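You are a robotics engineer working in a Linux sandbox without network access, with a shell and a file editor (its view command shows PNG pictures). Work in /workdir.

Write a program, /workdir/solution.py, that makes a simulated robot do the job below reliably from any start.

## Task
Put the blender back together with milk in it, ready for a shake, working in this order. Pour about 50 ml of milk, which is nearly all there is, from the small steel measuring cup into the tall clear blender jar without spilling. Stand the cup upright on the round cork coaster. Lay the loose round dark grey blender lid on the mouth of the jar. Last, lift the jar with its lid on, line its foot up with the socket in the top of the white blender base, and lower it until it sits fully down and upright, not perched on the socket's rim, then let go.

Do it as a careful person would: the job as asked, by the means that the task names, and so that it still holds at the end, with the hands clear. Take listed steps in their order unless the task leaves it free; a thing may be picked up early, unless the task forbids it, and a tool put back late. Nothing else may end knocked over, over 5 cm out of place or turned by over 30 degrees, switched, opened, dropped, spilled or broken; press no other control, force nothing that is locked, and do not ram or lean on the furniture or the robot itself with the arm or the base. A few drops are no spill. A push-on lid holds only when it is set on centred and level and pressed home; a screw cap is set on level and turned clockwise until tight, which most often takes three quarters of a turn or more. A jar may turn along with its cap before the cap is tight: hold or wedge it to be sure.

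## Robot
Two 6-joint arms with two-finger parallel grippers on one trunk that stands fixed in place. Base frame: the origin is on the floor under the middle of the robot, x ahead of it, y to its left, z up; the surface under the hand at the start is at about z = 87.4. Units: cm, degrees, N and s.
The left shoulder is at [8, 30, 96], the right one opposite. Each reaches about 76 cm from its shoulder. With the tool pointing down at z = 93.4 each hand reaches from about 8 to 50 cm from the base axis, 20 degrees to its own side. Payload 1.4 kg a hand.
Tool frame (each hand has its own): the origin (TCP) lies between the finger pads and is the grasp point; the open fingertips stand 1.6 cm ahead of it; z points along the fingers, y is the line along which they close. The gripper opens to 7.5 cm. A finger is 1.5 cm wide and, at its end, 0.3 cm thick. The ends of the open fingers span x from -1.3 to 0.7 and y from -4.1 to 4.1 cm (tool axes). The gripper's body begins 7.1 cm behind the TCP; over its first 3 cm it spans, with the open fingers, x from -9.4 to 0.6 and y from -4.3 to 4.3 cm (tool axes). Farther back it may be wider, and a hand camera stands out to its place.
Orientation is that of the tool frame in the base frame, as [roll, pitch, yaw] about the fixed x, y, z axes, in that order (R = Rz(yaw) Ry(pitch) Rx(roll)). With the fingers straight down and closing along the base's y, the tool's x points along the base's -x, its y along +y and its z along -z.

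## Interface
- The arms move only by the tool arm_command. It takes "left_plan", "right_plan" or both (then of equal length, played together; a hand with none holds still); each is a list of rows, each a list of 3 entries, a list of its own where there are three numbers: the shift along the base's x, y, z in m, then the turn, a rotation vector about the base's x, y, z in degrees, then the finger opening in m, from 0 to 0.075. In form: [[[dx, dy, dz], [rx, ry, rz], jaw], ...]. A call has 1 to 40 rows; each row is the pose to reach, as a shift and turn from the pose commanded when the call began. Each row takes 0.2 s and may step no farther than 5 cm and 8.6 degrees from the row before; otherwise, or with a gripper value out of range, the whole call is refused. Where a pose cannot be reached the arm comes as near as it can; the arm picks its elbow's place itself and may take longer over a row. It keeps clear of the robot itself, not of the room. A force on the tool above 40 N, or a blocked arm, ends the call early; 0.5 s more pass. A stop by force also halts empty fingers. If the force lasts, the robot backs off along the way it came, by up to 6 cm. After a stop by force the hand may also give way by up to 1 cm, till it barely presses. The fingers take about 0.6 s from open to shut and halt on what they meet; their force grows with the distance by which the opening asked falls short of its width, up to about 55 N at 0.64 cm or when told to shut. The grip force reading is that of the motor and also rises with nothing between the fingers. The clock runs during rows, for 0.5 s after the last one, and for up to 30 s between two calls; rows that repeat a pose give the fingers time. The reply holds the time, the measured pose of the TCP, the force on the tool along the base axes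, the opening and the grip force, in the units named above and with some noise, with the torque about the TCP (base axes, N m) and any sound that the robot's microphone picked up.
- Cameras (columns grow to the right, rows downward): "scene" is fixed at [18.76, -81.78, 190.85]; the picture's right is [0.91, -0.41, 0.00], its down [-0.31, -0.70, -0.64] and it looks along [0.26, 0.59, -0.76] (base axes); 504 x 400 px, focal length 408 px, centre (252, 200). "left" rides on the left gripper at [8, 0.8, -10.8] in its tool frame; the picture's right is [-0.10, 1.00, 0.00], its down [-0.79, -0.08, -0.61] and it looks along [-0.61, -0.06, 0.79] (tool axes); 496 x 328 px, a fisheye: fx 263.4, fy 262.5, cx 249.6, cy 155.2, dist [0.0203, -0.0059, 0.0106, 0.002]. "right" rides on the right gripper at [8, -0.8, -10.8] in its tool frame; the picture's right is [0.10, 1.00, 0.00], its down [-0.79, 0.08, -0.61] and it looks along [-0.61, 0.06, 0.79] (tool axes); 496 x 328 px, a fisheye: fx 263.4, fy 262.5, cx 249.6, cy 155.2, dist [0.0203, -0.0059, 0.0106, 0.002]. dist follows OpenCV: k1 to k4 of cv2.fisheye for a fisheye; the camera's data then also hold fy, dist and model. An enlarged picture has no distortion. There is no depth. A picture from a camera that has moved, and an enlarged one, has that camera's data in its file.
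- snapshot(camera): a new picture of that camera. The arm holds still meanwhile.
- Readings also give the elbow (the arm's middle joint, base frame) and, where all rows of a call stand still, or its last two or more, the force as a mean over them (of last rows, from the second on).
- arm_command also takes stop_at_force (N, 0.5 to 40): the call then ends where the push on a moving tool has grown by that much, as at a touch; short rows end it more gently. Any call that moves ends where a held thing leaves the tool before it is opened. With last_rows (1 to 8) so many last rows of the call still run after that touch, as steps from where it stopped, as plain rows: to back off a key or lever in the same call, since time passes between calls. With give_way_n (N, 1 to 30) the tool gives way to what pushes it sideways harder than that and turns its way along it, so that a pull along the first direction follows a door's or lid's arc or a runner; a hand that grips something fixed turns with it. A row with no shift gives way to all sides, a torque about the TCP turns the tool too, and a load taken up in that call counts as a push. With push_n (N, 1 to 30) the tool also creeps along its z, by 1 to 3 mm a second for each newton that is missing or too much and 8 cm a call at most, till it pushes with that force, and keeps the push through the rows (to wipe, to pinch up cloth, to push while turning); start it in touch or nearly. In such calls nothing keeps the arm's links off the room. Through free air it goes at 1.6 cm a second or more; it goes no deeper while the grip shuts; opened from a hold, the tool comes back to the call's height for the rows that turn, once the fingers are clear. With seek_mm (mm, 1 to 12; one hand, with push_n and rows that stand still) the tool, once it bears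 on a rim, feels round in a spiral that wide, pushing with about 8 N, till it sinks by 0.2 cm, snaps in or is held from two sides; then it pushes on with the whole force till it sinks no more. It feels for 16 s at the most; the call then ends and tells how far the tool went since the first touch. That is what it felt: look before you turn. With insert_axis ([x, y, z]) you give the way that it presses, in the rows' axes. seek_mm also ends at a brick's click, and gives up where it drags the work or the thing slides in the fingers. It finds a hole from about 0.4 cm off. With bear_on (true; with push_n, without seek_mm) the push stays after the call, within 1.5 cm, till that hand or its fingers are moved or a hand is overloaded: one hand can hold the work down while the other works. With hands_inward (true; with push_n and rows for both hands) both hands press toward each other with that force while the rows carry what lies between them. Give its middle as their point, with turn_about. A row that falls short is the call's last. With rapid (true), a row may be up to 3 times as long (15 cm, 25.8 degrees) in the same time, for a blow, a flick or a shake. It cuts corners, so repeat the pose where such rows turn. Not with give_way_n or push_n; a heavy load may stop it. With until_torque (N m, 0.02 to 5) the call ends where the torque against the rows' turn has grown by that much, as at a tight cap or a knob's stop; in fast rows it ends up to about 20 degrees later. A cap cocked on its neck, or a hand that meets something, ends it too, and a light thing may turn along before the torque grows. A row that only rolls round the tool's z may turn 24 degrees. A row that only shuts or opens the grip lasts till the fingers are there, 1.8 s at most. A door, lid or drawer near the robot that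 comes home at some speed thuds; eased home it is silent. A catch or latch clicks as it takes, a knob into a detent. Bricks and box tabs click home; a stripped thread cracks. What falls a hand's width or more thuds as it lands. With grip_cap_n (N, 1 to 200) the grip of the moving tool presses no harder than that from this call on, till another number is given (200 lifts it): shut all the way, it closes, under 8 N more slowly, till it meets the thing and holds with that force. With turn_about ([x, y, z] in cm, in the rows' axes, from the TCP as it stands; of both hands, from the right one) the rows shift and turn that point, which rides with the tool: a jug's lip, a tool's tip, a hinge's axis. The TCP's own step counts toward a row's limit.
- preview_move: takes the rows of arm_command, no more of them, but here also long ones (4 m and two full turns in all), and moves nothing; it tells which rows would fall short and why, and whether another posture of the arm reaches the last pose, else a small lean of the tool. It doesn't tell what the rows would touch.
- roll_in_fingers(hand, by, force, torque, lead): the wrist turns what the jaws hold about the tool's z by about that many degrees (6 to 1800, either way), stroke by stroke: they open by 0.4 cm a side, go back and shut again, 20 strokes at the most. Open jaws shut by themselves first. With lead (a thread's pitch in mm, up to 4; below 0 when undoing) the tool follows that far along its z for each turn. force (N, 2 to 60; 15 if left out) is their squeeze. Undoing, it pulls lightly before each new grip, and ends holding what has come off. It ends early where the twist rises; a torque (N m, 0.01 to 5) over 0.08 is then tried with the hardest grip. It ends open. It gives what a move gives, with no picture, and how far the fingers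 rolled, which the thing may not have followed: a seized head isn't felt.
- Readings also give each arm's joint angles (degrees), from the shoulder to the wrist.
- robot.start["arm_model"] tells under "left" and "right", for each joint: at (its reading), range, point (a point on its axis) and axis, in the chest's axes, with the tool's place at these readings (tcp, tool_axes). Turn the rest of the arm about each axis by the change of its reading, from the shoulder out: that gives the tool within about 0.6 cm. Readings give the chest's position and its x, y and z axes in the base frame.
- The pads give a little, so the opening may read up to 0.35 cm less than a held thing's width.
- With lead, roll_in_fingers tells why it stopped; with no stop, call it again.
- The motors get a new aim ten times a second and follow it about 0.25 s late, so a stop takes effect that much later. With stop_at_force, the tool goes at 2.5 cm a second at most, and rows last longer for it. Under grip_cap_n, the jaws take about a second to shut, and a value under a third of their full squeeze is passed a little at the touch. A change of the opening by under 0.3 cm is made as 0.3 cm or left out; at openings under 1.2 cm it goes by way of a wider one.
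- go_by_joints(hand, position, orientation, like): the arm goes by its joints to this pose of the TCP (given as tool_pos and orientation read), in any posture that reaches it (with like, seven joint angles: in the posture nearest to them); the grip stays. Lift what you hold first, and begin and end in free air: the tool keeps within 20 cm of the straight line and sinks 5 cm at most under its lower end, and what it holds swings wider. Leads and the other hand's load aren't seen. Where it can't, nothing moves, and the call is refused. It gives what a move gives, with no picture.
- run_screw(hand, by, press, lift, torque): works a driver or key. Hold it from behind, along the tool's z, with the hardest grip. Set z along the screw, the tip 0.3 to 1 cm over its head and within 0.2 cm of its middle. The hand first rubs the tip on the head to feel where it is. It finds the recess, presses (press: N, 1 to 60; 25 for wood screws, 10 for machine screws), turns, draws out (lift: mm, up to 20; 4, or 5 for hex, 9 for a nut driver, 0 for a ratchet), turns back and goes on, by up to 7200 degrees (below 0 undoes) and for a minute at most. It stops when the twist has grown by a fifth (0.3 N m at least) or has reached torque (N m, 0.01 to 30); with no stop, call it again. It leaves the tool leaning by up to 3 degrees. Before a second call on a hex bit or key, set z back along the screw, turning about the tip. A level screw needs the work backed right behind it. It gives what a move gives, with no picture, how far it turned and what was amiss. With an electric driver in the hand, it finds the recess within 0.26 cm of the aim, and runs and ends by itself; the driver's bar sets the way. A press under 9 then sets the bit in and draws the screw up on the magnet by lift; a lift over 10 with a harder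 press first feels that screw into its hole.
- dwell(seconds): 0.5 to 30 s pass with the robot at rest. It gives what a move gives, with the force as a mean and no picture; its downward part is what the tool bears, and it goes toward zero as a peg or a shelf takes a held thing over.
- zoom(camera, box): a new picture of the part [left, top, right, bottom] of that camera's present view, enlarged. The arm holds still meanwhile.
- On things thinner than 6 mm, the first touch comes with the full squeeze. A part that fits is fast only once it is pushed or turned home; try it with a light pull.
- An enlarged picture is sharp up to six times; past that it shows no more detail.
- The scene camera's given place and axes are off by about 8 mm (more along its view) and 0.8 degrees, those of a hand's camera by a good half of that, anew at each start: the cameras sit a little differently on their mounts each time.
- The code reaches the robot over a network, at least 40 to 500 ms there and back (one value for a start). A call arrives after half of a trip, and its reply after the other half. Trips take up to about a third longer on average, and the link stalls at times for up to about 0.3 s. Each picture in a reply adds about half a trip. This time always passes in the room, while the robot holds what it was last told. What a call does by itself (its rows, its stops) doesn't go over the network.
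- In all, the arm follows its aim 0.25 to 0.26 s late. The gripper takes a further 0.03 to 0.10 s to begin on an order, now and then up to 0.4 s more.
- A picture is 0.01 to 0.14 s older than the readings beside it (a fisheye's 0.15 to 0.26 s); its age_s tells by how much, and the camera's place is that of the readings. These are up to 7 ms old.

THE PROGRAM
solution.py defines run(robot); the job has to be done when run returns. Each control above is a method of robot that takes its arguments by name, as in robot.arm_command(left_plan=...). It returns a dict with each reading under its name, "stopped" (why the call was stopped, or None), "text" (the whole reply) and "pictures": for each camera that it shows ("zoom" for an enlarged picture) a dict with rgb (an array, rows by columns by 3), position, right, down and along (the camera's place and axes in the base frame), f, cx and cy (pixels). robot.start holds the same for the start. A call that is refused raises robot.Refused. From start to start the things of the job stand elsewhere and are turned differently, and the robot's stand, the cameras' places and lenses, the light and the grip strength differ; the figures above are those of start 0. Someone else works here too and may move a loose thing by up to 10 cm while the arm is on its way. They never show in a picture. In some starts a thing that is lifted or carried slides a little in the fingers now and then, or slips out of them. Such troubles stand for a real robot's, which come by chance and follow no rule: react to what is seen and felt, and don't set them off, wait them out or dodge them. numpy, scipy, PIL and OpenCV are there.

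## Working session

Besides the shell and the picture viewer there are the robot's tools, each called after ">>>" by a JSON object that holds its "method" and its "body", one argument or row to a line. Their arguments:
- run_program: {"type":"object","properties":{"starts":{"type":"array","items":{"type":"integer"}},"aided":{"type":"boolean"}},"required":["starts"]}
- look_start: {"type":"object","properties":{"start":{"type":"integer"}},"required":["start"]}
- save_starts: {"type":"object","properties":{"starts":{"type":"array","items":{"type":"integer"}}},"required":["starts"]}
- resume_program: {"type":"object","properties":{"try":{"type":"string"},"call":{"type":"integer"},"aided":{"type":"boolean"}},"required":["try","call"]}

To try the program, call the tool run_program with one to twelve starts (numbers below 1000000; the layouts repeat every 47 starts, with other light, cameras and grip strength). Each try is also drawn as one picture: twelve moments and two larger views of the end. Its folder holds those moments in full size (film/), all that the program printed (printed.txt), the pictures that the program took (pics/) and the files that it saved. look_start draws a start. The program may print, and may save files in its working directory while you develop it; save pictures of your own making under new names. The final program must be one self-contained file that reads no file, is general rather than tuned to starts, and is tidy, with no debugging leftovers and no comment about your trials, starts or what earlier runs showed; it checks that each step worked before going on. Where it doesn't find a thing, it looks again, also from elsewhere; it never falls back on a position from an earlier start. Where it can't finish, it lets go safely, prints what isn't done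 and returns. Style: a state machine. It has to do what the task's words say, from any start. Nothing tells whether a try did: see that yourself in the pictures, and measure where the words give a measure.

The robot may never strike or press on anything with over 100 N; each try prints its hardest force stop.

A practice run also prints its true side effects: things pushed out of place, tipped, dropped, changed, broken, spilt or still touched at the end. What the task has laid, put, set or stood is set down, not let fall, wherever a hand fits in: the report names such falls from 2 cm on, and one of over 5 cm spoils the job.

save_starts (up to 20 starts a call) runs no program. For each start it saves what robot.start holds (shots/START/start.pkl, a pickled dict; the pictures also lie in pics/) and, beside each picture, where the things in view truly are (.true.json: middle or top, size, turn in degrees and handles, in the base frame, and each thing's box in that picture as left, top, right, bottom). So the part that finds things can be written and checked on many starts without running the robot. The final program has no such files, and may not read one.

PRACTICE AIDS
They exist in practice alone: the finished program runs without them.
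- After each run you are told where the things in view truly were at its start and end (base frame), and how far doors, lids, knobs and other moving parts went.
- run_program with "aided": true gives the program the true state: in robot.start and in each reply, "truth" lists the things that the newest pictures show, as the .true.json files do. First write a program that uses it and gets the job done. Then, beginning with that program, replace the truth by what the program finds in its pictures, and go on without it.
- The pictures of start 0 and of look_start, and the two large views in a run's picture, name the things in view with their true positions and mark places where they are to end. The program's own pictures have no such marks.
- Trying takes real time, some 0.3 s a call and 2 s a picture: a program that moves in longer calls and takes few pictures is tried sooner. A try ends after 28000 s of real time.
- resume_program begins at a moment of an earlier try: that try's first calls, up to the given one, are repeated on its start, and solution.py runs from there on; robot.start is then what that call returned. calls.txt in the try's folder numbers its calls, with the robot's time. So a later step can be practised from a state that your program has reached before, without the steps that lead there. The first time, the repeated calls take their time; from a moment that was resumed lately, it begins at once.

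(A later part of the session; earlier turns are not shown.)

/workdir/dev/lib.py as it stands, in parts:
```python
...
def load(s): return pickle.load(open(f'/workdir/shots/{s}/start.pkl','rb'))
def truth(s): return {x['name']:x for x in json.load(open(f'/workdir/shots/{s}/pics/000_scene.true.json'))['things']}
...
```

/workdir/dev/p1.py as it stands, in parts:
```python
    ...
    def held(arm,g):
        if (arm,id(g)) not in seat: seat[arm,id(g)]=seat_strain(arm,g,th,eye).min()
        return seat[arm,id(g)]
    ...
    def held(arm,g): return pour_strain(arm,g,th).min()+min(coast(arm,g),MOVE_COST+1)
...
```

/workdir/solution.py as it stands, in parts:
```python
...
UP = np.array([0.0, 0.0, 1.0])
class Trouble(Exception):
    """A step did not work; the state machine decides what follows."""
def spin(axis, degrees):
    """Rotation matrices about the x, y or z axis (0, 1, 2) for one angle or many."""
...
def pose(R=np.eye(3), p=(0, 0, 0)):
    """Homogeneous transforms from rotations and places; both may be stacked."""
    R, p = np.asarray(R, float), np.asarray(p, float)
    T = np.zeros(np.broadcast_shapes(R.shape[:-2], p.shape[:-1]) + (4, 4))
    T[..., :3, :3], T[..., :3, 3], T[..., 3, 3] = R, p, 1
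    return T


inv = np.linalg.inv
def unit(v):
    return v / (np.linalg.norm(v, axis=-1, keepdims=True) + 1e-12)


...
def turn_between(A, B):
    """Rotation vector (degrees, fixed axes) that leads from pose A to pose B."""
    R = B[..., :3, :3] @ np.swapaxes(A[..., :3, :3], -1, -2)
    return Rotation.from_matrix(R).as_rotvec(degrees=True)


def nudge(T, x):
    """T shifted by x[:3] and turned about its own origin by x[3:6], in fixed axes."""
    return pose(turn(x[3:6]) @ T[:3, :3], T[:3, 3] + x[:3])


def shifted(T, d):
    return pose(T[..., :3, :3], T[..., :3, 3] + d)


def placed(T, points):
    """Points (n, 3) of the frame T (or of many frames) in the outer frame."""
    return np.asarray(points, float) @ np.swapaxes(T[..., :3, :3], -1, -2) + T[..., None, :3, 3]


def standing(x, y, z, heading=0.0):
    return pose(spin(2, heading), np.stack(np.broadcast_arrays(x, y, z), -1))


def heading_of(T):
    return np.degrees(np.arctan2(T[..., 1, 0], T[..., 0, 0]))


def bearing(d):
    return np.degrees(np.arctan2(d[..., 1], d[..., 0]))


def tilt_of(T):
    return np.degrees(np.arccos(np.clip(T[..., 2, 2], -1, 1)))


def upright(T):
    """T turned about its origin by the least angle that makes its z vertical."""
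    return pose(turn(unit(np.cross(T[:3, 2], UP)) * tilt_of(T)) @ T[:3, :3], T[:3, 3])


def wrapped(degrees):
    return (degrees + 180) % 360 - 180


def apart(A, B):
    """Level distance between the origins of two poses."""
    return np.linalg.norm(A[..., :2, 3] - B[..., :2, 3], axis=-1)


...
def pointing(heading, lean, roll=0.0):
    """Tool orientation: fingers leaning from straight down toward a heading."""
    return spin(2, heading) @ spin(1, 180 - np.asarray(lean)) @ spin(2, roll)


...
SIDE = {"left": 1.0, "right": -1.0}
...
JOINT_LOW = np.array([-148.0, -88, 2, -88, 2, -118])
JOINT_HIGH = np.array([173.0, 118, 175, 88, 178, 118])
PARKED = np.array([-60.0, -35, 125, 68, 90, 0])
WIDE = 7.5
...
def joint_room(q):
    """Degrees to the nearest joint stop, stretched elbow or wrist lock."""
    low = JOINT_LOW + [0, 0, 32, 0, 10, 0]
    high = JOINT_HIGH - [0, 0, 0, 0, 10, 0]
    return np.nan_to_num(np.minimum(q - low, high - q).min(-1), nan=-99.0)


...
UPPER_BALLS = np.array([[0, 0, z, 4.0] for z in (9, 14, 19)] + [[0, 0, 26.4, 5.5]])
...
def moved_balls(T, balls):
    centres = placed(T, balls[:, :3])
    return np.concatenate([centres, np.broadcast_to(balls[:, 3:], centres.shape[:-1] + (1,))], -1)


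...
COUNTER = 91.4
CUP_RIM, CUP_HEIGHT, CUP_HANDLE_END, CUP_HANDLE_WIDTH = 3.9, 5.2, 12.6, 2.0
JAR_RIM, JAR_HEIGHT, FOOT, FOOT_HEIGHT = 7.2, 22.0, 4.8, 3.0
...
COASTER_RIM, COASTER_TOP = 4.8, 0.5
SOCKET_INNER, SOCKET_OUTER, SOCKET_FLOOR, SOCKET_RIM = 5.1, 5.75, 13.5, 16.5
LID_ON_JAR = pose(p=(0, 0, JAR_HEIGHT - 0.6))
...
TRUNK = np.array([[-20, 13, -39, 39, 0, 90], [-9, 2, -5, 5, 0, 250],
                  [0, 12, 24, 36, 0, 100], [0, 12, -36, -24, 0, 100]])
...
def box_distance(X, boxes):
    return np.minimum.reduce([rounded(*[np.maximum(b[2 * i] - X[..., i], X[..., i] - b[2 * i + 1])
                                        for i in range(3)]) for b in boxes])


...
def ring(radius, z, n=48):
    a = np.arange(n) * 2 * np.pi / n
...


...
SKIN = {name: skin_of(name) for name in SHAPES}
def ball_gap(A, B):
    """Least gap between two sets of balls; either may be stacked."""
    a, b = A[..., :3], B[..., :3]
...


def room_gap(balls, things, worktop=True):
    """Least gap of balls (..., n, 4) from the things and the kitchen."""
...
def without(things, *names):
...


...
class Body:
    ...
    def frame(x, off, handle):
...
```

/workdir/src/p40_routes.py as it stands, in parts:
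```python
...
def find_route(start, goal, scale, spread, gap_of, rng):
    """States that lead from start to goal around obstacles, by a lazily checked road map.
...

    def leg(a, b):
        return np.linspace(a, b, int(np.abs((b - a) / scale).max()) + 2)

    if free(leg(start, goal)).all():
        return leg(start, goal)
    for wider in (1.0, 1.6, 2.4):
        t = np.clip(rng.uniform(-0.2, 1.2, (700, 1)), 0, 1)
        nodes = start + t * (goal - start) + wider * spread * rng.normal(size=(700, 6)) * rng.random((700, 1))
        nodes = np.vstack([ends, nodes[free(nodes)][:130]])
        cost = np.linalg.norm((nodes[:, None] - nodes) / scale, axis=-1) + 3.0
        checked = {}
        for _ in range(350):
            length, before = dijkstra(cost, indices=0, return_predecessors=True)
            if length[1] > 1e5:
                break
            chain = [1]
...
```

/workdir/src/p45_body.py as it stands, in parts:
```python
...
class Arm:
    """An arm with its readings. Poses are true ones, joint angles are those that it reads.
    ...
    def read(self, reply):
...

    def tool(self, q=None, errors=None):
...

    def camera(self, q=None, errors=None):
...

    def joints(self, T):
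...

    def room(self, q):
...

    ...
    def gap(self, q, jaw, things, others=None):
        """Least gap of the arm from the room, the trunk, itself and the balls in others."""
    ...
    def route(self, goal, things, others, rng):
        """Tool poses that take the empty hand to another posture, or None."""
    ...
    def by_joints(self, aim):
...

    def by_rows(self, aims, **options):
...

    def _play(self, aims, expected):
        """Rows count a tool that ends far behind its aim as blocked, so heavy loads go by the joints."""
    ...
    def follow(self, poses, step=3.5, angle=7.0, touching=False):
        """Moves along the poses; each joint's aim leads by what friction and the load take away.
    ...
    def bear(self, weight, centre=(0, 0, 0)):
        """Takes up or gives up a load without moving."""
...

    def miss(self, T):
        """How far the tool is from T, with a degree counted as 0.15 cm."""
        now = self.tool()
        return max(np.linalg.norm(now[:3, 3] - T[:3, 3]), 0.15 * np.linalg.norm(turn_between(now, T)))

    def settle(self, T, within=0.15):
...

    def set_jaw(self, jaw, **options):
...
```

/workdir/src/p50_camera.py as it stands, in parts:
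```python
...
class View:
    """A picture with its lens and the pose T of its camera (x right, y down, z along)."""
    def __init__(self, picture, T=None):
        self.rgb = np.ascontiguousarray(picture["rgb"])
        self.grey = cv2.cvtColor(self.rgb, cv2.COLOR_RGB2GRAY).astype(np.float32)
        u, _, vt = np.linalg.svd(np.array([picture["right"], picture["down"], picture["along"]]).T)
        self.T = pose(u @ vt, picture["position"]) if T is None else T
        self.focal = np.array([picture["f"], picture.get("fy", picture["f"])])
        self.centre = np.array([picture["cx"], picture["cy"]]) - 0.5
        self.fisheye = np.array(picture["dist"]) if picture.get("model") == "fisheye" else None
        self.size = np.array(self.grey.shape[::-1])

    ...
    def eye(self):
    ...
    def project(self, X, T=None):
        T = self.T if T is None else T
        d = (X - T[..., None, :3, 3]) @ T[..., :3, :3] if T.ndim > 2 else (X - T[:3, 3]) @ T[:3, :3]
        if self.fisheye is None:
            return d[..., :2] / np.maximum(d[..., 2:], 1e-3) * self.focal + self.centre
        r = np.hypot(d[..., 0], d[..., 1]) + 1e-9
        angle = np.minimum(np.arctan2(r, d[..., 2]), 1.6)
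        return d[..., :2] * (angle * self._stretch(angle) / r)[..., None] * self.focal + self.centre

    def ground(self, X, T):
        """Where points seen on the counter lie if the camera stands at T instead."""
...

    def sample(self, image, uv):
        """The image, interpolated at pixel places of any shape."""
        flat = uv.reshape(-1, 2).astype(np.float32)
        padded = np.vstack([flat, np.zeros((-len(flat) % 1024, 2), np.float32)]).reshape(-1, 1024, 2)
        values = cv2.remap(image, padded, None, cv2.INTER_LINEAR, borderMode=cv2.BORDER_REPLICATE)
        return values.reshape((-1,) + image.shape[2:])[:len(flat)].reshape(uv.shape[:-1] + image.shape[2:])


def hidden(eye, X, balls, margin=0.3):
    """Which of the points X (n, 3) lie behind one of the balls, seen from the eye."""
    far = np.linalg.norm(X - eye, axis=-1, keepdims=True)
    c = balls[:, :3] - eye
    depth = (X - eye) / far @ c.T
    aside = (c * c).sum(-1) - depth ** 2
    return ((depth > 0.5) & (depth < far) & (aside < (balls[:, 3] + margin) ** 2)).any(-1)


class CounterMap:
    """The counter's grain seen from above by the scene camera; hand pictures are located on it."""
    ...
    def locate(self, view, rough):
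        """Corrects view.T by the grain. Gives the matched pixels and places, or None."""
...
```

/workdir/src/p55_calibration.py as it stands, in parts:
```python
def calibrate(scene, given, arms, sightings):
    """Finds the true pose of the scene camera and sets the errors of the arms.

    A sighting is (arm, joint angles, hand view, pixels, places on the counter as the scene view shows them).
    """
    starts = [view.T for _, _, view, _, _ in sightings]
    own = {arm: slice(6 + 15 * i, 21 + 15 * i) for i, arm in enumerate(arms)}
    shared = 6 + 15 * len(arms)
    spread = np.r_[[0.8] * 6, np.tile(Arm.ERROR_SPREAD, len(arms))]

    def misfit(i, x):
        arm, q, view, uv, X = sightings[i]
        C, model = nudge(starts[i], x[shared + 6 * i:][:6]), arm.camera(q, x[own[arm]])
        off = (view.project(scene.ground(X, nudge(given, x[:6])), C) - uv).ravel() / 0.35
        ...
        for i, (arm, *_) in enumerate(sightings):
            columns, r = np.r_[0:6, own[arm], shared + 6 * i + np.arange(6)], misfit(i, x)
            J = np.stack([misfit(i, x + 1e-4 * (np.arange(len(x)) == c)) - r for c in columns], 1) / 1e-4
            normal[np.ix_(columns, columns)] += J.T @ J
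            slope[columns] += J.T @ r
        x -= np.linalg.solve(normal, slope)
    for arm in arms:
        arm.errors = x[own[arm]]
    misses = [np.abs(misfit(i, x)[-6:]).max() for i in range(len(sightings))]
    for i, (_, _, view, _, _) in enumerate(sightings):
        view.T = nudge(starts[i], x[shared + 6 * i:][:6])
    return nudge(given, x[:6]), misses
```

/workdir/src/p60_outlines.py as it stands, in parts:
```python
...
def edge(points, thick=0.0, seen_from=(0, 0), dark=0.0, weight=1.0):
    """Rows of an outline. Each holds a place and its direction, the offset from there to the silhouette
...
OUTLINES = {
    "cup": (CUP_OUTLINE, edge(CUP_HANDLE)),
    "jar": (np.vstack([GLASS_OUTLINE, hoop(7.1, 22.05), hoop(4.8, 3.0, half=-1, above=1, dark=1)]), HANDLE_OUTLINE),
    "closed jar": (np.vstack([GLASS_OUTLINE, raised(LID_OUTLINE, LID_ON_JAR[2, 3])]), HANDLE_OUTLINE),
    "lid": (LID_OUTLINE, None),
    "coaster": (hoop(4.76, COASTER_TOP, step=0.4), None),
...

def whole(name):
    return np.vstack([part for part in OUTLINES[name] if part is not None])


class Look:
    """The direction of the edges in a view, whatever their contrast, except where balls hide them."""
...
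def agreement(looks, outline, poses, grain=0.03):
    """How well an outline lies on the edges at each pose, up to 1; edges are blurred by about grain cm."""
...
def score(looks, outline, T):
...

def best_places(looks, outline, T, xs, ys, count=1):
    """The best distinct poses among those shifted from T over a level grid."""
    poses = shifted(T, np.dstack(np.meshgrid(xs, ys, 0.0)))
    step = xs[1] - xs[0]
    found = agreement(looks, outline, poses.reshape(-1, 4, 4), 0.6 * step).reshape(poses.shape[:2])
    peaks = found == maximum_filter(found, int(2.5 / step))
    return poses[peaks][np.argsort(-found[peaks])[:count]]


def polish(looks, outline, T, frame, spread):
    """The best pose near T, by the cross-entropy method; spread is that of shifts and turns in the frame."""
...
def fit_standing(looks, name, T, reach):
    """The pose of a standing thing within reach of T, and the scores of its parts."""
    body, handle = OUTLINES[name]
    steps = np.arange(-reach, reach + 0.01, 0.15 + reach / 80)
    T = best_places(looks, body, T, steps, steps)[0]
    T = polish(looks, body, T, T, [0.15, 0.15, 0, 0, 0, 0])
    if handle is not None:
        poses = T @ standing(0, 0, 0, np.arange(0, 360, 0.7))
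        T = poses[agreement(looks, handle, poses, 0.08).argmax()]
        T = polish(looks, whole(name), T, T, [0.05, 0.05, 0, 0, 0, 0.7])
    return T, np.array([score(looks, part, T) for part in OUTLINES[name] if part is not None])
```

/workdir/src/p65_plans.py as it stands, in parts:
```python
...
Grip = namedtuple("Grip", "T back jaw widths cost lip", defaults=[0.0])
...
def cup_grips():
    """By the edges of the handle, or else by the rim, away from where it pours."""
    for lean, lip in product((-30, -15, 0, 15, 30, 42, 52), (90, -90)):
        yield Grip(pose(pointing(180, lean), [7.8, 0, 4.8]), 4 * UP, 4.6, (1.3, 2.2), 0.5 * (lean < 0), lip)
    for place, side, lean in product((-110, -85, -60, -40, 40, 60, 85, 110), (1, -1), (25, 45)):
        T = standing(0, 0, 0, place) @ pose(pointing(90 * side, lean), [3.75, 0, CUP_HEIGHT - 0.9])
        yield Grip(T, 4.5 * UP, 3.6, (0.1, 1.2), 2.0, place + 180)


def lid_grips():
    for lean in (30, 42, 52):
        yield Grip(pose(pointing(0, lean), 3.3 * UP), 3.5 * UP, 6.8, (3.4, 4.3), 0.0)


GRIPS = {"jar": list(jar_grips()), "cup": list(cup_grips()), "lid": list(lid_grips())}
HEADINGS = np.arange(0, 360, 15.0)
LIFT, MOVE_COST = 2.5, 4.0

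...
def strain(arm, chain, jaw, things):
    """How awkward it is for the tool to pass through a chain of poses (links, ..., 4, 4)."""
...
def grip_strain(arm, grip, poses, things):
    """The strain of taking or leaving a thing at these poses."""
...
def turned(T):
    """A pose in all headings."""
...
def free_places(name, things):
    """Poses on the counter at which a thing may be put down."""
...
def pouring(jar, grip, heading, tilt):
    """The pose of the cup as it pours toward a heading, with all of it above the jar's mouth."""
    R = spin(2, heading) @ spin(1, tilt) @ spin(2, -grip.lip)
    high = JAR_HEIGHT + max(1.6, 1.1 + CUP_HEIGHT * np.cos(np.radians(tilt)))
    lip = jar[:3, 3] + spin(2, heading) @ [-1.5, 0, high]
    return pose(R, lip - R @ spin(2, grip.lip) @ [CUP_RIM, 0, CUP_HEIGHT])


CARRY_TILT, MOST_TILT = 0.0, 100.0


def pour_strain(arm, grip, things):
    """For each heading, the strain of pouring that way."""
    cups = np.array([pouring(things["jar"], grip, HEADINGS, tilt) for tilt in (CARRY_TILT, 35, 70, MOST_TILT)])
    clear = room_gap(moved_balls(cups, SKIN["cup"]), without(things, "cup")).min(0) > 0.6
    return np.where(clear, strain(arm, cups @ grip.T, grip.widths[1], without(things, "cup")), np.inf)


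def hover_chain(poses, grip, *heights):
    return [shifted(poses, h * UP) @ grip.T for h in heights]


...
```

View /workdir/dev/a.png

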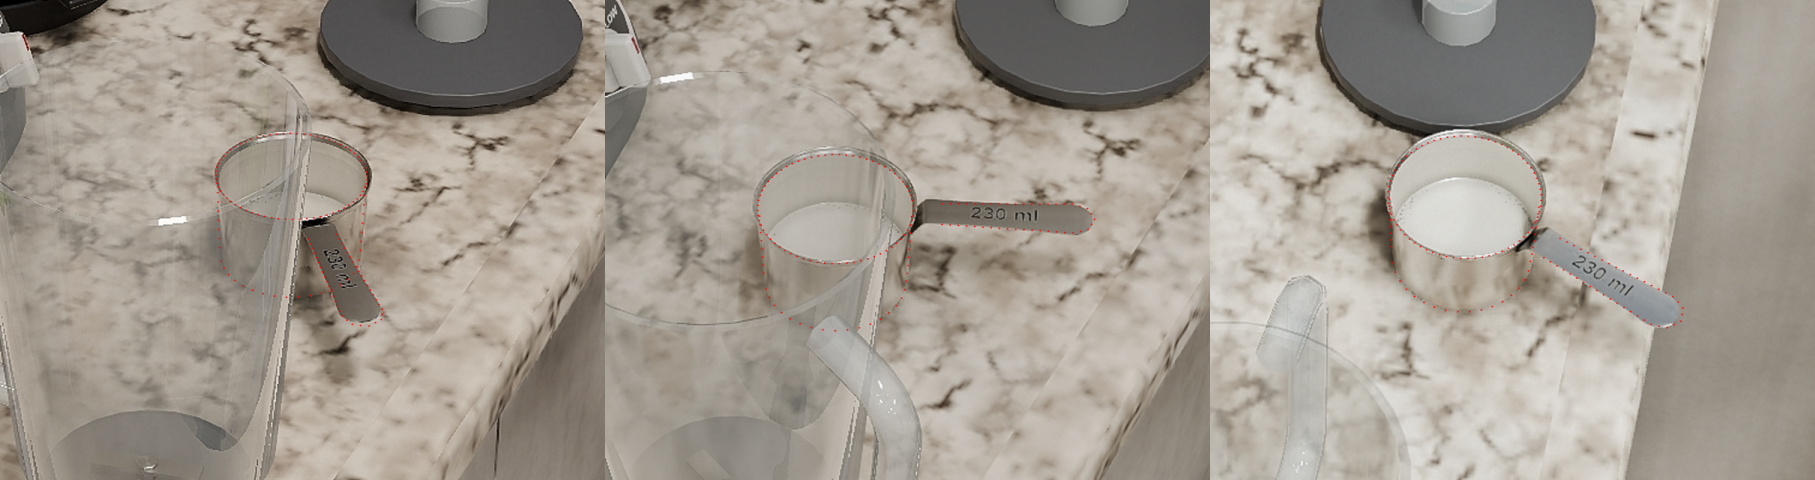

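```bash
cd /workdir; python - <<'E'
p='src/p40_routes.py'; s=open(p).read()
s=s.replace("nodes = start + t * (goal - start) + wider * spread * rng.normal(size=(700, 6)) * rng.random((700, 1))",
            "nodes = start + t * (goal - start) + wider * spread * rng.normal(size=(700, len(goal))) * rng.random(t.shape)")
open(p,'w').write(s)
p='src/p50_camera.py'; s=open(p).read()
s=s.replace("        self.T = pose(u @ vt, picture[\"position\"]) if T is None else T\n","        self.given = pose(u @ vt, picture[\"position\"])\n        self.T = self.given if T is None else T\n")
i=s.index("    def sample(self"); j=s.index("def hidden(")
s=s[:i].rstrip()+"\n\n\n"+s[j:]
s=s.replace("        d = (X - T[..., None, :3, 3]) @ T[..., :3, :3] if T.ndim > 2 else (X - T[:3, 3]) @ T[:3, :3]\n","        d = (X - T[:3, 3]) @ T[:3, :3]\n")
open(p,'w').write(s)
p='src/p55_calibration.py'; s=open(p).read()
s=s.replace("def calibrate(scene, given, arms, sightings):","def calibrate(scene, arms, sightings):")
s=s.replace("    starts = [view.T for","    given, starts = scene.given, [view.T for")
s=s[:s.index("    misses = [")]+"    return nudge(given, x[:6])\n\n\n"
open(p,'w').write(s)

p='src/p60_outlines.py'; s=open(p).read()
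s=s.replace('''def whole(name):''','''# The least scores of these parts at which a thing counts as seen, and a ball (x, z, radius) around it.
LEAST = {"cup": (0.40, 0.30), "jar": (0.27, 0.20), "closed jar": (0.30, 0.20),
         "lid": (0.42,), "coaster": (0.42,), "base": (0.36,)}
BOUNDS = {"cup": (4, 3, 9.5), "jar": (1, 11, 15), "closed jar": (1, 12, 16),
          "lid": (0, 2, 9), "coaster": (0, 0, 7), "base": (0, 15, 8)}


def bounds(name, T):
    x, z, radius = BOUNDS[name]
    return placed(T, [[x, 0, z]])[0], radius


def whole(name):''')
s=s.replace('''def best_places(''','''def share_seen(looks, outline, T):
    return max(look.match(outline, T[None], 0.03)[1][0] for look in looks) / np.abs(outline[:, 13:]).sum()


def best_places(''')
s=s.replace('''"""The pose of a standing thing within reach of T, and the scores of its parts."""''','''"""The pose of a standing thing within reach of T, and how sure that is: from 1 on it counts as seen."""''')
s=s.replace('''    return T, np.array([score(looks, part, T) for part in OUTLINES[name] if part is not None])
''','''    return T, min(score(looks, part, T) / least for part, least in zip(OUTLINES[name], LEAST[name]))


CUP_INNER, CUP_FLOOR = 3.7, 0.1


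def milk_seen(looks, cup):
    """Millilitres in a standing cup, from the height at which the milk meets the far wall."""
    levels, found = np.arange(CUP_FLOOR, 3.2, 0.02), 0
    for look in looks:
        arc = edge(ring(CUP_INNER, 0, 120)[40:81])
        poses = standing(cup[0, 3], cup[1, 3], cup[2, 3] + levels, bearing(look.view.eye - cup[:3, 3]))
        found = found + agreement([look], arc, poses)
    return np.pi * CUP_INNER ** 2 * (levels[np.argmax(found)] - CUP_FLOOR)


def tilt_that_leaves(millilitres):
    """The tilt at which the cup holds no more than this."""
    tilts, x = np.arange(90, 20, -0.5), np.linspace(-CUP_INNER, CUP_INNER, 200)
    depth = np.maximum(CUP_HEIGHT - CUP_FLOOR - np.outer(np.tan(np.radians(tilts)), CUP_INNER - x), 0)
    return np.interp(millilitres, depth @ np.sqrt(CUP_INNER ** 2 - x * x) * 2 * (x[1] - x[0]), tilts)
''')
open(p,'w').write(s)

p='src/p65_plans.py'; s=open(p).read()
s=s.replace('''    for lean in (30, 42, 52):
        yield Grip(pose(pointing(0, lean), 3.3 * UP), 3.5 * UP, 6.8, (3.4, 4.3), 0.0)''','''    for heading, lean in product(range(-75, 76, 25), (40, 52)):
        yield Grip(pose(pointing(heading, lean), 3.3 * UP), 3.5 * UP, 6.8, (3.4, 4.3), 0.0)''')
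s=s.replace("[3.75, 0, CUP_HEIGHT - 0.9])","[3.75, 0, CUP_HEIGHT - 0.6])")
s=s.replace('''"lid": list(lid_grips())}
''','''"lid": list(lid_grips())}
GRIPS["closed jar"] = GRIPS["jar"]
''')
s=s.replace('''CARRY_TILT, MOST_TILT = 0.0, 100.0


''','').replace("(CARRY_TILT, 35, 70, MOST_TILT)","(0, 35, 70, MOST_TILT)").replace("LIFT, MOVE_COST = 2.5, 4.0","LIFT, MOST_TILT, MOVE_COST = 2.5, 97.0, 4.0")
i=s.index("def hover_chain"); 
s=s[:i]+'''def coaster_places(things):
    return turned(shifted(things["coaster"], COASTER_TOP * UP))


def coaster_strain(arm, grip, things):
    """For each heading, the strain of standing the cup on the coaster."""
    places, others = coaster_places(things), without(things, "cup", "coaster")
    clear = room_gap(moved_balls(places, SKIN["cup"]), others) > 0.4
    return np.where(clear, grip_strain(arm, grip, places, others), np.inf)


def lid_places(jars):
    return turned((jars @ LID_ON_JAR)[..., None, :, :])


def lid_strain(arm, grip, things, jars):
    """For each pose of the jar and each heading, the strain of laying the lid on it."""
    places = lid_places(jars)
    return strain(arm, [places @ grip.T, places @ shifted(grip.T, grip.back)], grip.jaw, without(things, "lid", "jar"))


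def lid_strain_at(arms, things, jars):
    """For each pose of the jar, the least strain of laying the lid on it."""
    spots, index = np.unique(jars[:, :3, 3].round(2), axis=0, return_inverse=True)
    costs = [lid_strain(arm, grip, things, pose(p=spots)).min(-1) for arm in arms for grip in GRIPS["lid"][:2]]
    return np.min(costs, 0)[index.ravel()]


def seat_places(things):
    return turned(shifted(things["base"], SOCKET_FLOOR * UP))


def seat_strain(arm, grip, things, eye):
    """For each heading, the strain of seating the jar; the arm should not hide the socket from the eye."""
    seats = seat_places(things)
    chain = [seats @ shifted(grip.T, d) for d in (0 * UP, (SOCKET_RIM - SOCKET_FLOOR + LIFT) * UP, grip.back)]
    cost = strain(arm, chain, grip.jaw, without(things, "jar", "closed jar", "lid"))
    rim = placed(things["base"], ring(SOCKET_OUTER, SOCKET_RIM, 16))
    for i in np.flatnonzero(np.isfinite(cost)):
        cost[i] += 1.5 * hidden(eye, rim, arm.balls(arm.joints(chain[1][i]), 1.5)).mean()
    return cost


Move = namedtuple("Move", "cost arm grip place")


def plan_move(name, T, arms, things, finish_with, finish_from, usable):
    """The first grip of the cheapest way to a goal, and the place for the thing if it must be put down.

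    finish_with(arm, grip) is the cost of finishing with that grip, finish_from(poses) that of the pose
    from which the thing is taken for the last time, and usable(arm, grip) the cost of beginning with a grip.
    """
    pairs = list(product(arms, GRIPS[name]))
    now, finish = (np.array([cost(arm, grip) for arm, grip in pairs]) for cost in (usable, finish_with))
    direct = now + finish + finish_from(T[None])[0]
    best = Move(direct.min(), *pairs[direct.argmin()], None)
    places = free_places(name, things)
    if best.cost < MOVE_COST + 1 or not len(places):
        return best
    table = np.array([grip_strain(arm, grip, places, without(things, name)) for arm, grip in pairs])
    left = (table + finish[:, None]).min(0) + finish_from(places)
    for _ in range(3):
        left = np.minimum(left, MOVE_COST + (table + (table + left).min(1, keepdims=True)).min(0))
    total = now[:, None] + MOVE_COST + table + left + apart(places, T) / 40
    i, k = np.unravel_index(total.argmin(), total.shape)
    return best if best.cost <= total[i, k] else Move(total[i, k], *pairs[i], places[k])


'''
open(p,'w').write(s)
E
cat > src/p70_senses.py <<'E'
# ---------------------------------------------------------------- moving about and looking

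# T is the pose of the thing in the tool's frame.
Held = namedtuple("Held", "name arm grip T")


class Moved(Trouble):
    """A thing is no longer where it was seen."""


class Body:
    """Both arms and the three cameras, with what is known of the things."""

    STRIPS = [(50, -46), (50, -13), (50, 20)]
    SIGHT = unit(np.array([0, -0.25, 1.0]))

    def __init__(self, robot):
        self.robot, self.rng = robot, np.random.default_rng(0)
        self.arms = [Arm(robot, hand) for hand in SIDE]
        self.scene = View(robot.start["pictures"]["scene"])
        self.things, self.held, self.strips, self.map = {}, None, [], None

    def other(self, arm):
        return self.arms[arm is self.arms[0]]

    def free_arms(self):
        return [arm for arm in self.arms if not self.held or arm is not self.held.arm]

    def held_pose(self):
        return self.held.arm.tool() @ self.held.T

    def in_way_of(self, arm):
        """Balls of the other arm and of what it holds."""
        balls = self.other(arm).balls()
        if self.held and self.held.arm is not arm:
            return np.vstack([balls, moved_balls(self.held_pose(), SKIN[self.held.name])])
        return balls

    def travel(self, arm, path, watched, step, angle):
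        """Follows a path, and looks twice on the way whether the watched thing is still in its place."""
        left = np.linalg.norm(path[:, :3, 3] - path[-1, :3, 3], axis=1)
        stops = sorted({np.argmax(left < far) for far in (24, 11) if watched and left[0] > far + 3})
        for i, leg in enumerate(np.split(path, stops)):
            if i:
                self.watch(watched)
            arm.follow(leg, step, angle)

    def go(self, arm, q, watched=None):
        path = arm.route(q, self.things, self.in_way_of(arm), self.rng)
        if path is None:
            raise Trouble(f"there is no free way for the {arm.hand} arm")
        self.travel(arm, path, watched, 4.5, 8.0)

    def park(self, *arms):
        for arm in arms or self.free_arms():
            if np.abs(arm.q - PARKED).max() > 5:
                self.go(arm, PARKED)

    def reach_any(self, arm, postures):
        """Goes to the first of the postures to which there is a way; tells whether there was one."""
        for q in postures[:3]:
            path = arm.route(q, self.things, self.in_way_of(arm), self.rng)
            if path is not None:
                self.travel(arm, path, None, 4.5, 8.0)
                return True
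        return False

    def viewpoints(self, arm, name, T, distances, slopes):
        """Free postures from which the hand's camera sees a thing, nearest first."""
        middle, radius = bounds(name, T)
        heading, lean, roll, far = self.rng.uniform([-130, -15, -50, distances[0]], [130, 80, 50, distances[1]], (4000, 4)).T
        cameras = pose(pointing(heading, lean, roll)) @ arm.mount
        sight = cameras[:, :3, :3] @ self.SIGHT
        eyes, slope = middle - far[:, None] * sight, -np.degrees(np.arcsin(sight[:, 2]))
        q = arm.joints(pose(cameras[:, :3, :3], eyes) @ inv(arm.mount))
        fine = np.flatnonzero((arm.room(q) > 8) & (slope > slopes[0]) & (slope < slopes[1]))[:400]
        q, others = q[fine], self.in_way_of(arm)
        rays = np.linspace(np.c_[eyes[fine], np.ones(len(q))], np.r_[middle, radius / 3], 14, axis=1)[:, :11]
        clear = np.minimum(room_gap(rays, without(self.things, name, "coaster"), worktop=False), ball_gap(rays, others)) > 0
        q = q[clear & (arm.gap(q, arm.jaw, self.things, others) > 3.5)]
        return q[np.argsort(np.linalg.norm(q - arm.q, axis=1) - 3 * np.minimum(arm.room(q), 20))]

    def enlarged(self, camera, wide, middle, radius):
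        uv = wide.project(middle + radius * unit(self.rng.normal(size=(200, 3))))
        span = np.clip(np.ptp(uv, axis=0), wide.size / 6, wide.size)
        low = np.clip((uv.min(0) + uv.max(0) - span) / 2, 0, wide.size - span)
        view = View(self.robot.zoom(camera=camera, box=[int(c) for c in np.r_[low, low + span]])["pictures"]["zoom"])
        view.T = wide.T @ inv(wide.given) @ view.given
        return view

    def hand_view(self, arm):
        return View(self.robot.snapshot(camera=arm.hand)["pictures"][arm.hand], arm.camera())

    def look_at(self, view, middle):
        """The edges of a view, without those of the arms in front of a place."""
        balls = np.vstack([arm.balls() for arm in self.arms])
        far = np.linalg.norm(balls[:, :3] - view.eye, axis=1)
        return Look(view, balls[(far > balls[:, 3] + 1.5) & (far < np.linalg.norm(middle - view.eye) + 4)])

    def looks(self, name, T, reach=0.0, hand=None, helper=None):
        """Looks at a thing by the scene camera, the camera of the working hand and, enlarged, that of a helper."""
        middle, radius = bounds(name, T)
        views = [self.enlarged("scene", self.scene, middle, radius + reach)]
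        if hand:
            views.append(self.hand_view(hand))
        if helper:
            wide = self.hand_view(helper)
            self.map.locate(wide, rough=False) or self.map.locate(wide, rough=True)
            views.append(self.enlarged(helper.hand, wide, middle, radius + reach))
        return [self.look_at(view, middle) for view in views]

    def watch(self, name):
        T, outline = self.things[name], OUTLINES[name][0]
        looks = self.looks(name, T, 2.0)
        if share_seen(looks, outline, T) > 0.35 and score(looks, outline, T) < 0.5 * LEAST[name][0]:
            raise Moved(name)

    def spot(self, name, T, reach, **cameras):
        """Notes where a thing stands if it is seen within reach of T; tells whether it is."""
        T, sure = fit_standing(self.looks(name, T, reach, **cameras), name, T, reach)
        if sure < 1:
            return False
        if reach > 4:
            return self.spot(name, T, 0.8, **cameras)
        self.things[name] = T
        return True

    def candidates(self, name, looks):
        """The likeliest places for a thing anywhere on the counter."""
        x, y = (np.arange(*span, 0.3) for span in (((60, 92), (-50, 5)) if name == "base" else ((30, 72), (-70, 45))))
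        places = best_places(looks, OUTLINES[name][0][::3], standing(0, 0, COUNTER), x, y, 12)
        fits = sorted((fit_standing(looks, name, T, 0.5) for T in places), key=lambda fit: -fit[1])
        return [T for T, _ in fits[:3]]

    def find(self, name):
        """Finds a standing thing: where it was, near there, anywhere, and then with the hands' cameras."""
        last = self.things.get(name)
        if last is not None:
            if self.spot(name, last, 1.5) or self.spot(name, last, 12):
                return
            self.park()
            if self.spot(name, last, 12):
                return
        self.take_strips()
        views = self.strips + [self.enlarged("scene", self.scene, np.array([76, -22, COUNTER + 16]), 26)] * (name == "base")
        guesses = self.candidates(name, [self.look_at(view, np.array([50, 0, COUNTER])) for view in views])
        if any(self.spot(name, T, 1.5) for T in guesses):
            return
        sweep = [standing(48, y, COUNTER) for y in (-40, -15, 15)] * (name != "base")
        for T in [last] * (last is not None) + guesses[:1] + sweep:
            for arm in sorted(self.free_arms(), key=lambda a: -SIDE[a.hand] * T[1, 3]):
                if self.reach_any(arm, self.viewpoints(arm, name, T, (30, 45), (35, 80))):
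                    seen = self.spot(name, T, 12, helper=arm)
                    self.park(arm)
                    if seen:
                        return
        raise Trouble(f"the {name} is not to be found")

    def take_strips(self):
        self.strips = [self.enlarged("scene", self.scene, np.array([x, y, COUNTER + 2]), 22) for x, y in self.STRIPS]

    def calibration_postures(self, arm, count):
        """Postures that show the counter to the hand's camera and differ as much as may be."""
        q = self.rng.uniform(JOINT_LOW, JOINT_HIGH, (60000, 6))
        q[:, 0] = self.rng.uniform(-25, 55, len(q))
        q = q[joint_room(q) > 12]
        C = arm.camera(q)
        sight, high = C[:, :3, :3] @ self.SIGHT, C[:, 2, 3] - COUNTER
        x, y, _ = (C[:, :3, 3] - sight * (high / sight[:, 2])[:, None] - self.things["kitchen"][:3, 3]).T
        q = q[(sight[:, 2] < -0.55) & (high > 15) & (x > -34) & (x < -18) & (y > -25) & (y < 45)]
        q = q[arm.gap(q, WIDE, self.things) > 5.5]
        chosen = [q[0]]
        while len(chosen) < count:
            chosen.append(q[cdist(q / q.std(0), chosen / q.std(0)).min(1).argmax()])
        return chosen

    def sightings(self, arm):
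        """Pictures of the counter from many postures, each located on the map."""
        found = []
        for _ in range(3):
            todo = self.calibration_postures(arm, 8)
            while todo and len(found) < 8:
                if self.reach_any(arm, [todo.pop(cdist([arm.q], todo).argmin())]):
                    view = self.hand_view(arm)
                    match = self.map.locate(view, rough=True)
                    if match:
                        some = self.rng.permutation(len(match[0]))[:60]
                        found.append((arm, arm.q, view, match[0][some], match[1][some]))
            if len(found) >= 5:
                self.park(arm)
                return found
        raise Trouble(f"the {arm.hand} camera does not recognise the counter")

    def calibrate(self):
        """Finds the errors of the arms and the cameras, so that all agree on where things are."""
        T = calibrate(self.scene, self.arms, [s for arm in self.arms for s in self.sightings(arm)])
        for name, old in self.things.items():
            self.things[name] = standing(*self.scene.ground(old[:3, 3], T), heading_of(old))
        for view in [self.scene] + self.strips:
            view.T = T
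        self.map = CounterMap(self.strips)


E
cat > src/p80_hands.py <<'E'
# ---------------------------------------------------------------- taking, carrying and putting down

# Weight in N and the place of its centre.
LOADS = {"cup": (1.2, [1, 0, 2]), "jar": (5.5, [0.5, 0, 9]), "closed jar": (6.4, [0.5, 0, 11]), "lid": (1.0, [0, 0, 1.3])}
SLIDE = np.array([0.25, 0.12, 0.25, 1.2, 3.0, 1.2])


class Dropped(Trouble):
    """The thing is no longer between the fingers."""


class Hands(Body):
    """Handles one thing at a time."""

    def __init__(self, robot):
        super().__init__(robot)
        self.failed_grips, self.way_out = [], None

    def plan(self, name, finish_with, finish_from=lambda poses: np.zeros(len(poses))):
        T = self.held_pose() if self.held else self.things[name]

        def usable(arm, grip):
            if self.held:
                return 0.0 if arm is self.held.arm and grip is self.held.grip else np.inf
            failures = sum(arm is a and grip is g for a, g in self.failed_grips)
            return grip_strain(arm, grip, T[None], without(self.things, name))[0] + 2.0 * failures

        move = plan_move(name, T, self.arms, self.things, finish_with, finish_from, usable)
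        if not np.isfinite(move.cost):
            raise Trouble(f"no grip on the {name} leads to its goal")
        return move

    def make(self, name, move):
        """Takes the thing if need be, and puts it down where the move says; tells whether it is now in hand."""
        if not self.held:
            self.take(name, move.arm, move.grip)
        if move.place is not None:
            self.set_down(move.place)
        return self.held is not None

    def take(self, name, arm, grip):
        self.park(self.other(arm))
        arm.set_jaw(grip.jaw)
        planned = self.things[name]
        self.go(arm, arm.joints(planned @ shifted(grip.T, grip.back)), watched=name)
        if not self.spot(name, planned, 1.2, hand=arm):
            raise Moved(name)
        T = self.things[name]
        if apart(T, planned) > 0.8 or abs(wrapped(heading_of(T) - heading_of(planned))) > 5:
            raise Moved(name)
        self.way_out = arm, T[:3, :3] @ grip.back, grip.jaw
        self.failed_grips.append((arm, grip))
        arm.settle(T @ shifted(grip.T, grip.back), 0.2)
        arm.follow([T @ shifted(grip.T, 0.25 * grip.back)], 1.5)
        arm.follow([T @ grip.T], 0.8)
        arm.settle(T @ grip.T)
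        arm.set_jaw(0)
        if not grip.widths[0] < arm.width < grip.widths[1]:
            raise Trouble(f"the fingers did not close on the {name} as they should")
        self.held = Held(name, arm, grip, inv(arm.tool()) @ T)
        weight, centre = LOADS[name]
        arm.bear(weight, placed(self.held.T, [centre])[0])
        arm.follow([shifted(T, LIFT * UP) @ inv(self.held.T)], 0.8)
        self.see_held()
        del self.things[name]
        self.failed_grips.pop()

    def feel_held(self):
        name, arm, grip, _ = self.held
        if arm.width < 0.6 * grip.widths[0]:
            raise Dropped(name)

    def see_held(self, looks=None):
        """Measures how the thing sits in the fingers, for it may have slid."""
        self.feel_held()
        name, arm, _, _ = self.held
        T, outline = self.held_pose(), whole(name)
        looks = looks or self.looks(name, T, 2.0, hand=arm)
        fits = [polish(looks, outline, T, arm.tool(), wider * SLIDE) for wider in (1, 2, 4)]
        scores = agreement(looks, outline, np.array(fits)) - [0, 0.01, 0.03]
        if scores.max() > 0.7 * LEAST[name][0]:
            self.held = self.held._replace(T=inv(arm.tool()) @ fits[scores.argmax()])

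    def bring(self, *poses, step=1.0, angle=2.5, touching=False):
        """Moves the held thing straight through some poses."""
        self.held.arm.follow([T @ inv(self.held.T) for T in poses], step, angle, touching)
        self.feel_held()

    def hold_at(self, T, within=0.15):
        self.held.arm.settle(T @ inv(self.held.T), within)

    def carry(self, goal, watched=None):
        """Takes the held thing, upright, around all obstacles to a pose."""
        name, arm, _, in_tool = self.held
        self.park(self.other(arm))
        start, others = upright(self.held_pose()), self.in_way_of(arm)
        heading = heading_of(start)

        def tools(states):
            return standing(*states.T) @ inv(in_tool)

        def gap_of(states):
            q, skin = arm.joints(tools(states)), moved_balls(standing(*states.T), SKIN[name])
            reaches, q = arm.room(q) > -3, np.nan_to_num(q)
            gaps = [arm.gap(q, arm.width, self.things, others), room_gap(skin, self.things), ball_gap(skin, others) - 2,
                    box_distance(skin[..., :3], TRUNK).min(-1), ball_gap(skin, arm.balls(q)[:, -len(UPPER_BALLS):])]
            return np.where(reaches, np.minimum.reduce(gaps), -99)

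        short = wrapped(heading_of(goal) - heading)
        for change in (short, short - 360 * np.sign(short)):
            states = find_route(np.r_[start[:3, 3], heading], np.r_[goal[:3, 3], heading + change],
                                np.array([1, 1, 1, 4.0]), np.array([9, 10, 9, 25.0]), gap_of, self.rng)
            if states is not None:
                self.travel(arm, tools(states), watched, 2.5, 5.0)
                return self.feel_held()
        raise Trouble(f"there is no free way for the {name}")

    def hover(self, T, height):
        """Holds the thing exactly over a pose, going by how it is seen to sit in the fingers."""
        self.see_held()
        self.hold_at(shifted(T, height * UP))

    def lower(self, T):
        """Lowers the thing to where it should rest and lets its support take the weight. Gives how far above T it ends."""
        self.bring(shifted(T, 0.7 * UP), step=0.8)
        self.hold_at(shifted(T, 0.7 * UP))
        self.bring(shifted(T, -0.3 * UP), step=0.3)
        self.held.arm.bear(0)
        return self.held_pose()[2, 3] - T[2, 3]

    def lift_again(self, T):
        weight, centre = LOADS[self.held.name]
        self.held.arm.bear(weight, placed(self.held.T, [centre])[0])
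        self.bring(T, step=0.6)

    def let_go(self):
        name, arm, grip, _ = self.held
        T = self.held_pose()
        self.things[name], self.held = upright(T), None
        self.way_out = arm, self.things[name][:3, :3] @ grip.back, grip.jaw
        self.withdraw()

    def withdraw(self):
        """Opens the hand that is at a thing and draws it back."""
        (arm, way, jaw), self.way_out = self.way_out, None
        arm.relax()
        arm.set_jaw(jaw)
        arm.follow([shifted(arm.tool(), way)], 1.2)

    def set_down(self, T, watched=None):
        name, arm = self.held.name, self.held.arm
        self.carry(shifted(T, LIFT * UP), watched)
        if watched:
            self.watch(watched)
        self.hover(T, LIFT)
        if self.lower(T) > 0.8:
            self.lift_again(shifted(T, LIFT * UP))
            raise Trouble(f"the {name} came to rest on something")
        self.let_go()
        self.things[name] = T if OUTLINES[name][1] is not None else pose(p=T[:3, 3])
        if not self.spot(name, self.things[name], 1.5, hand=arm):
            self.find(name)


E
cat > src/p90_job.py <<'E'
# ---------------------------------------------------------------- the job

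WANTED_MILK = 52.0
MOST_TROUBLES = 10


class Job(Hands):
    """A state machine: each state is a method that does one step, checks it and names the next."""

    def __init__(self, robot):
        super().__init__(robot)
        self.calibrated, self.milk, self.troubles = False, None, 0
        self.done = dict.fromkeys(["pour the milk", "stand the cup on the coaster", "lay the lid on the jar",
                                   "seat the jar in the base"], False)

    def run(self):
        state = self.survey
        while state:
            try:
                state = state()
            except (Trouble, self.robot.Refused) as trouble:
                print(f"{state.__name__}: {type(trouble).__name__}: {trouble}")
                self.troubles += 1
                state = None if state == self.give_up else self.recover if self.troubles < MOST_TROUBLES else self.give_up
        left = [step for step, done in self.done.items() if not done]
        print("Not done: " + "; ".join(left) if left else "The blender is ready.")

    def next_step(self):
        states = [self.take_cup, self.stand_cup, self.place_jar, self.take_jar]
        return next((state for state, done in zip(states, self.done.values()) if not done), self.inspect)

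    def survey(self):
        for arm in self.arms:
            arm.by_joints(arm.q)
            if arm.tool()[2, 3] < COUNTER + 5:
                arm.follow([shifted(arm.tool(), [-2, 0, 14])])
        self.park()
        self.take_strips()
        self.map = CounterMap(self.strips)
        for name in ("base", "jar", "cup", "lid", "coaster"):
            self.find(name)
        self.things["kitchen"] = self.things["base"]
        self.calibrate()
        self.calibrated = True
        self.look_round()
        return self.next_step()

    def look_round(self):
        for name in without(self.things, "kitchen"):
            self.find(name)

    def measure_milk(self):
        """Millilitres in the standing cup, seen from two sides where a hand can get there."""
        cup = self.things["cup"]
        arm = self.arms[int(cup[1, 3] < 0)]
        self.park(self.other(arm))
        helper = arm if self.reach_any(arm, self.viewpoints(arm, "cup", cup, (20, 30), (42, 60))) else None
        looks = self.looks("cup", cup, helper=helper)
        T, sure = fit_standing(looks, "cup", cup, 0.8)
        if sure < 1:
            raise Moved("cup")
        self.things["cup"] = T
        return milk_seen(looks, T)

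    def take_cup(self):
        def finish_with(arm, grip):
            return pour_strain(arm, grip, self.things).min() + min(coaster_strain(arm, grip, self.things).min(), MOVE_COST + 1)

        if self.milk is None:
            self.milk = self.measure_milk()
        return self.pour if self.make("cup", self.plan("cup", finish_with)) else self.take_cup

    def pour(self):
        _, arm, grip, _ = self.held
        self.find("jar")
        jar, costs = self.things["jar"], pour_strain(arm, grip, self.things)
        if not np.isfinite(costs.min()):
            raise Moved("jar")
        heading = HEADINGS[(costs + np.roll(costs, 1).clip(0, 3) / 4 + np.roll(costs, -1).clip(0, 3) / 4).argmin()]
        self.carry(pouring(jar, grip, heading, 0), watched="jar")
        self.watch("jar")
        self.see_held()
        kept = self.milk - WANTED_MILK
        onset, last = tilt_that_leaves(self.milk + 15), tilt_that_leaves(kept) if kept > 2 else MOST_TILT
        self.bring(*pouring(jar, grip, heading, np.linspace(0, onset, 8)[:, None]), angle=5.0)
        self.see_held()
        self.bring(*pouring(jar, grip, heading, np.linspace(onset, last, 12)[:, None]), angle=2.0)
        self.robot.dwell(seconds=2)
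        self.hold_at(pouring(jar, grip, heading, last), 0.2)
        self.robot.dwell(seconds=3)
        self.done["pour the milk"] = True
        self.bring(*pouring(jar, grip, heading, np.linspace(last, 0, 12)[:, None]), angle=5.0)
        return self.stand_cup

    def stand_cup(self):
        self.find("coaster")
        if not self.make("cup", self.plan("cup", lambda arm, grip: coaster_strain(arm, grip, self.things).min())):
            return self.stand_cup
        costs = coaster_strain(self.held.arm, self.held.grip, self.things)
        self.set_down(coaster_places(self.things)[easiest(costs)], watched="coaster")
        if apart(self.things["cup"], self.things["coaster"]) > 1.0:
            raise Trouble("the cup stands off the middle of the coaster")
        left = self.measure_milk()
        print(f"About {self.milk - left:.0f} of {self.milk:.0f} ml went into the jar.")
        self.done["stand the cup on the coaster"] = True
        return self.next_step()

    def seating_cost(self, arm, grip):
        return seat_strain(arm, grip, self.things, self.scene.eye).min()

    def place_jar(self):
        """Stands the jar where the lid can be laid on it and from where it can be lifted onto the base."""
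        self.find("jar") if not self.held else None
        move = self.plan("jar", self.seating_cost, lambda jars: lid_strain_at(self.arms, self.things, jars))
        if move.place is None:
            return self.take_lid
        self.make("jar", move)
        return self.place_jar

    def take_lid(self):
        self.find("lid")
        move = self.plan("lid", lambda arm, grip: lid_strain(arm, grip, self.things, self.things["jar"]).min())
        return self.lay_lid if self.make("lid", move) else self.take_lid

    def lay_lid(self):
        _, arm, grip, _ = self.held
        self.find("jar")
        jar = self.things["jar"]
        place = lid_places(jar)[easiest(lid_strain(arm, grip, self.things, jar))]
        self.carry(shifted(place, LIFT * UP), watched="jar")
        self.watch("jar")
        for _ in range(2):
            self.hover(place, 1.8)
        high = self.lower(place)
        print("lid high", high)
        self.let_go()
        del self.things["lid"]
        self.things["closed jar"] = self.things.pop("jar")
        self.find("closed jar")
        self.done["lay the lid on the jar"] = True
        return self.next_step()

    def take_jar(self):
        self.find("base")
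        self.find("closed jar")
        return self.seat_jar if self.make("closed jar", self.plan("closed jar", self.seating_cost)) else self.take_jar

    def seat_jar(self):
        _, arm, grip, _ = self.held
        seat = seat_places(self.things)[easiest(seat_strain(arm, grip, self.things, self.scene.eye))]
        depth = SOCKET_RIM - SOCKET_FLOOR
        self.carry(shifted(seat, (depth + LIFT) * UP), watched="base")
        helper = self.other(arm)
        if not self.reach_any(helper, self.viewpoints(helper, "base", self.things["base"], (24, 45), (8, 30))):
            helper = None
        for _ in range(4):
            self.line_up(shifted(seat, (depth + 1.0) * UP), arm, helper)
            self.bring(shifted(seat, (depth - 1.2) * UP), step=0.3)
            if self.held_pose()[2, 3] - seat[2, 3] < depth - 0.6:
                break
            self.bring(shifted(seat, (depth + 1.0) * UP), step=0.5, touching=True)
        else:
            raise Trouble("the jar's foot does not enter the socket")
        self.bring(shifted(seat, -0.3 * UP), step=0.3, touching=True)
        arm.bear(0)
        print("jar high", self.held_pose()[2, 3] - seat[2, 3])
        self.let_go()
        self.things["closed jar"] = seat
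        self.done["seat the jar in the base"] = True
        return self.inspect

    def line_up(self, T, arm, helper):
        """Holds the jar at T over the socket, measuring its foot against the socket in the same pictures."""
        base = self.things["base"]
        for _ in range(4):
            self.hold_at(T, 0.1)
            looks = self.looks("closed jar", T, hand=arm, helper=helper)
            if helper:
                seen = polish(looks[2:], whole("base"), base, base, [0.3, 0.3, 0.3, 0, 0, 0])
                print("helper off", (seen - base)[:3, 3], score(looks[2:], whole("base"), seen))
                looks[2].view.T = shifted(looks[2].view.T, (base - seen)[:3, 3])
            self.see_held(looks)
            if apart(self.held_pose(), T) < 0.12 and tilt_of(self.held_pose()) < 1.2:
                return
        self.hold_at(T, 0.1)

    def inspect(self):
        self.park()
        self.look_round()

    def recover(self):
        if self.held and self.held.arm.width < 0.6 * self.held.grip.widths[0]:
            raise SystemExit
        if self.way_out and not self.held:
            self.withdraw()
        if not self.calibrated:
            return self.survey
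        self.look_round()
        return self.next_step()

    def give_up(self):
        self.park()


def easiest(costs):
    """The index of the cheapest heading, with cheap neighbours preferred."""
    if not np.isfinite(costs.min()):
        raise Trouble("the goal is out of reach with this grip")
    return (costs + (np.roll(costs, 1).clip(0, 3) + np.roll(costs, -1).clip(0, 3)) / 4).argmin()


def run(robot):
    Job(robot).run()
E
python - <<'E'
p='/workdir/src/p45_body.py'; s=open(p).read()
s=s.replace('''    def miss(self, T):''','''    def relax(self):
        """Aims at where the arm is, so that it does not spring when the fingers open."""
        self.load, self.lag = np.zeros(4), np.zeros(6)
        self.meant = self.q
        self._play(list(np.linspace(self.aim, self.q, 4)[1:]), self.q)

    def miss(self, T):''')
open(p,'w').write(s)
p='/workdir/src/p65_plans.py'; s=open(p).read()
s=s.replace('''    R = spin(2, heading) @ spin(1, tilt) @ spin(2, -grip.lip)
    high = JAR_HEIGHT + max(1.6, 1.1 + CUP_HEIGHT * np.cos(np.radians(tilt)))
    lip = jar[:3, 3] + spin(2, heading) @ [-1.5, 0, high]
''','''    R = spin(2, heading) @ spin(1, tilt) @ spin(2, -grip.lip)
    high = JAR_HEIGHT + np.maximum(1.8, 1.4 + CUP_HEIGHT * np.cos(np.radians(tilt)))
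    lip = jar[:3, 3] + spin(2, heading) @ [-1.5, 0, 0] + np.multiply.outer(high, UP)
''')
open(p,'w').write(s)
p='/workdir/src/p90_job.py'; s=open(p).read()
s=s.replace(")[:, None]), angle",")), angle")
s=s.replace('''        jar, costs = self.things["jar"], pour_strain(arm, grip, self.things)
        if not np.isfinite(costs.min()):
            raise Moved("jar")
        heading = HEADINGS[(costs + np.roll(costs, 1).clip(0, 3) / 4 + np.roll(costs, -1).clip(0, 3) / 4).argmin()]
''','''        jar, heading = self.things["jar"], HEADINGS[easiest(pour_strain(arm, grip, self.things))]
''')
open(p,'w').write(s)
E
cat > dev/x_log.py <<'E'

import pickle, time, os
np.set_printoptions(precision=2, suppress=True, linewidth=170)
LOG=open('log.txt','w'); DUMP=[]; CLOCK=[0,0]
def log(*a): print('%5.0f #%d'%tuple(CLOCK),*a,file=LOG,flush=True)
_print=print
def print(*a,**k):
    _print(*a,**k)
    if 'file' not in k: log('PRINT',*a)
def fmt(T): return '(%.2f,%.2f,%.2f h%.1f t%.1f)'%(*T[:3,3],heading_of(T),tilt_of(T))
class Spy:
    def __init__(s, robot): s.r=robot; s.start=robot.start; s.Refused=robot.Refused; s.truth={x['name']:x for x in robot.start.get('truth',[])}
    def __getattr__(s, k):
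        def f(**kw):
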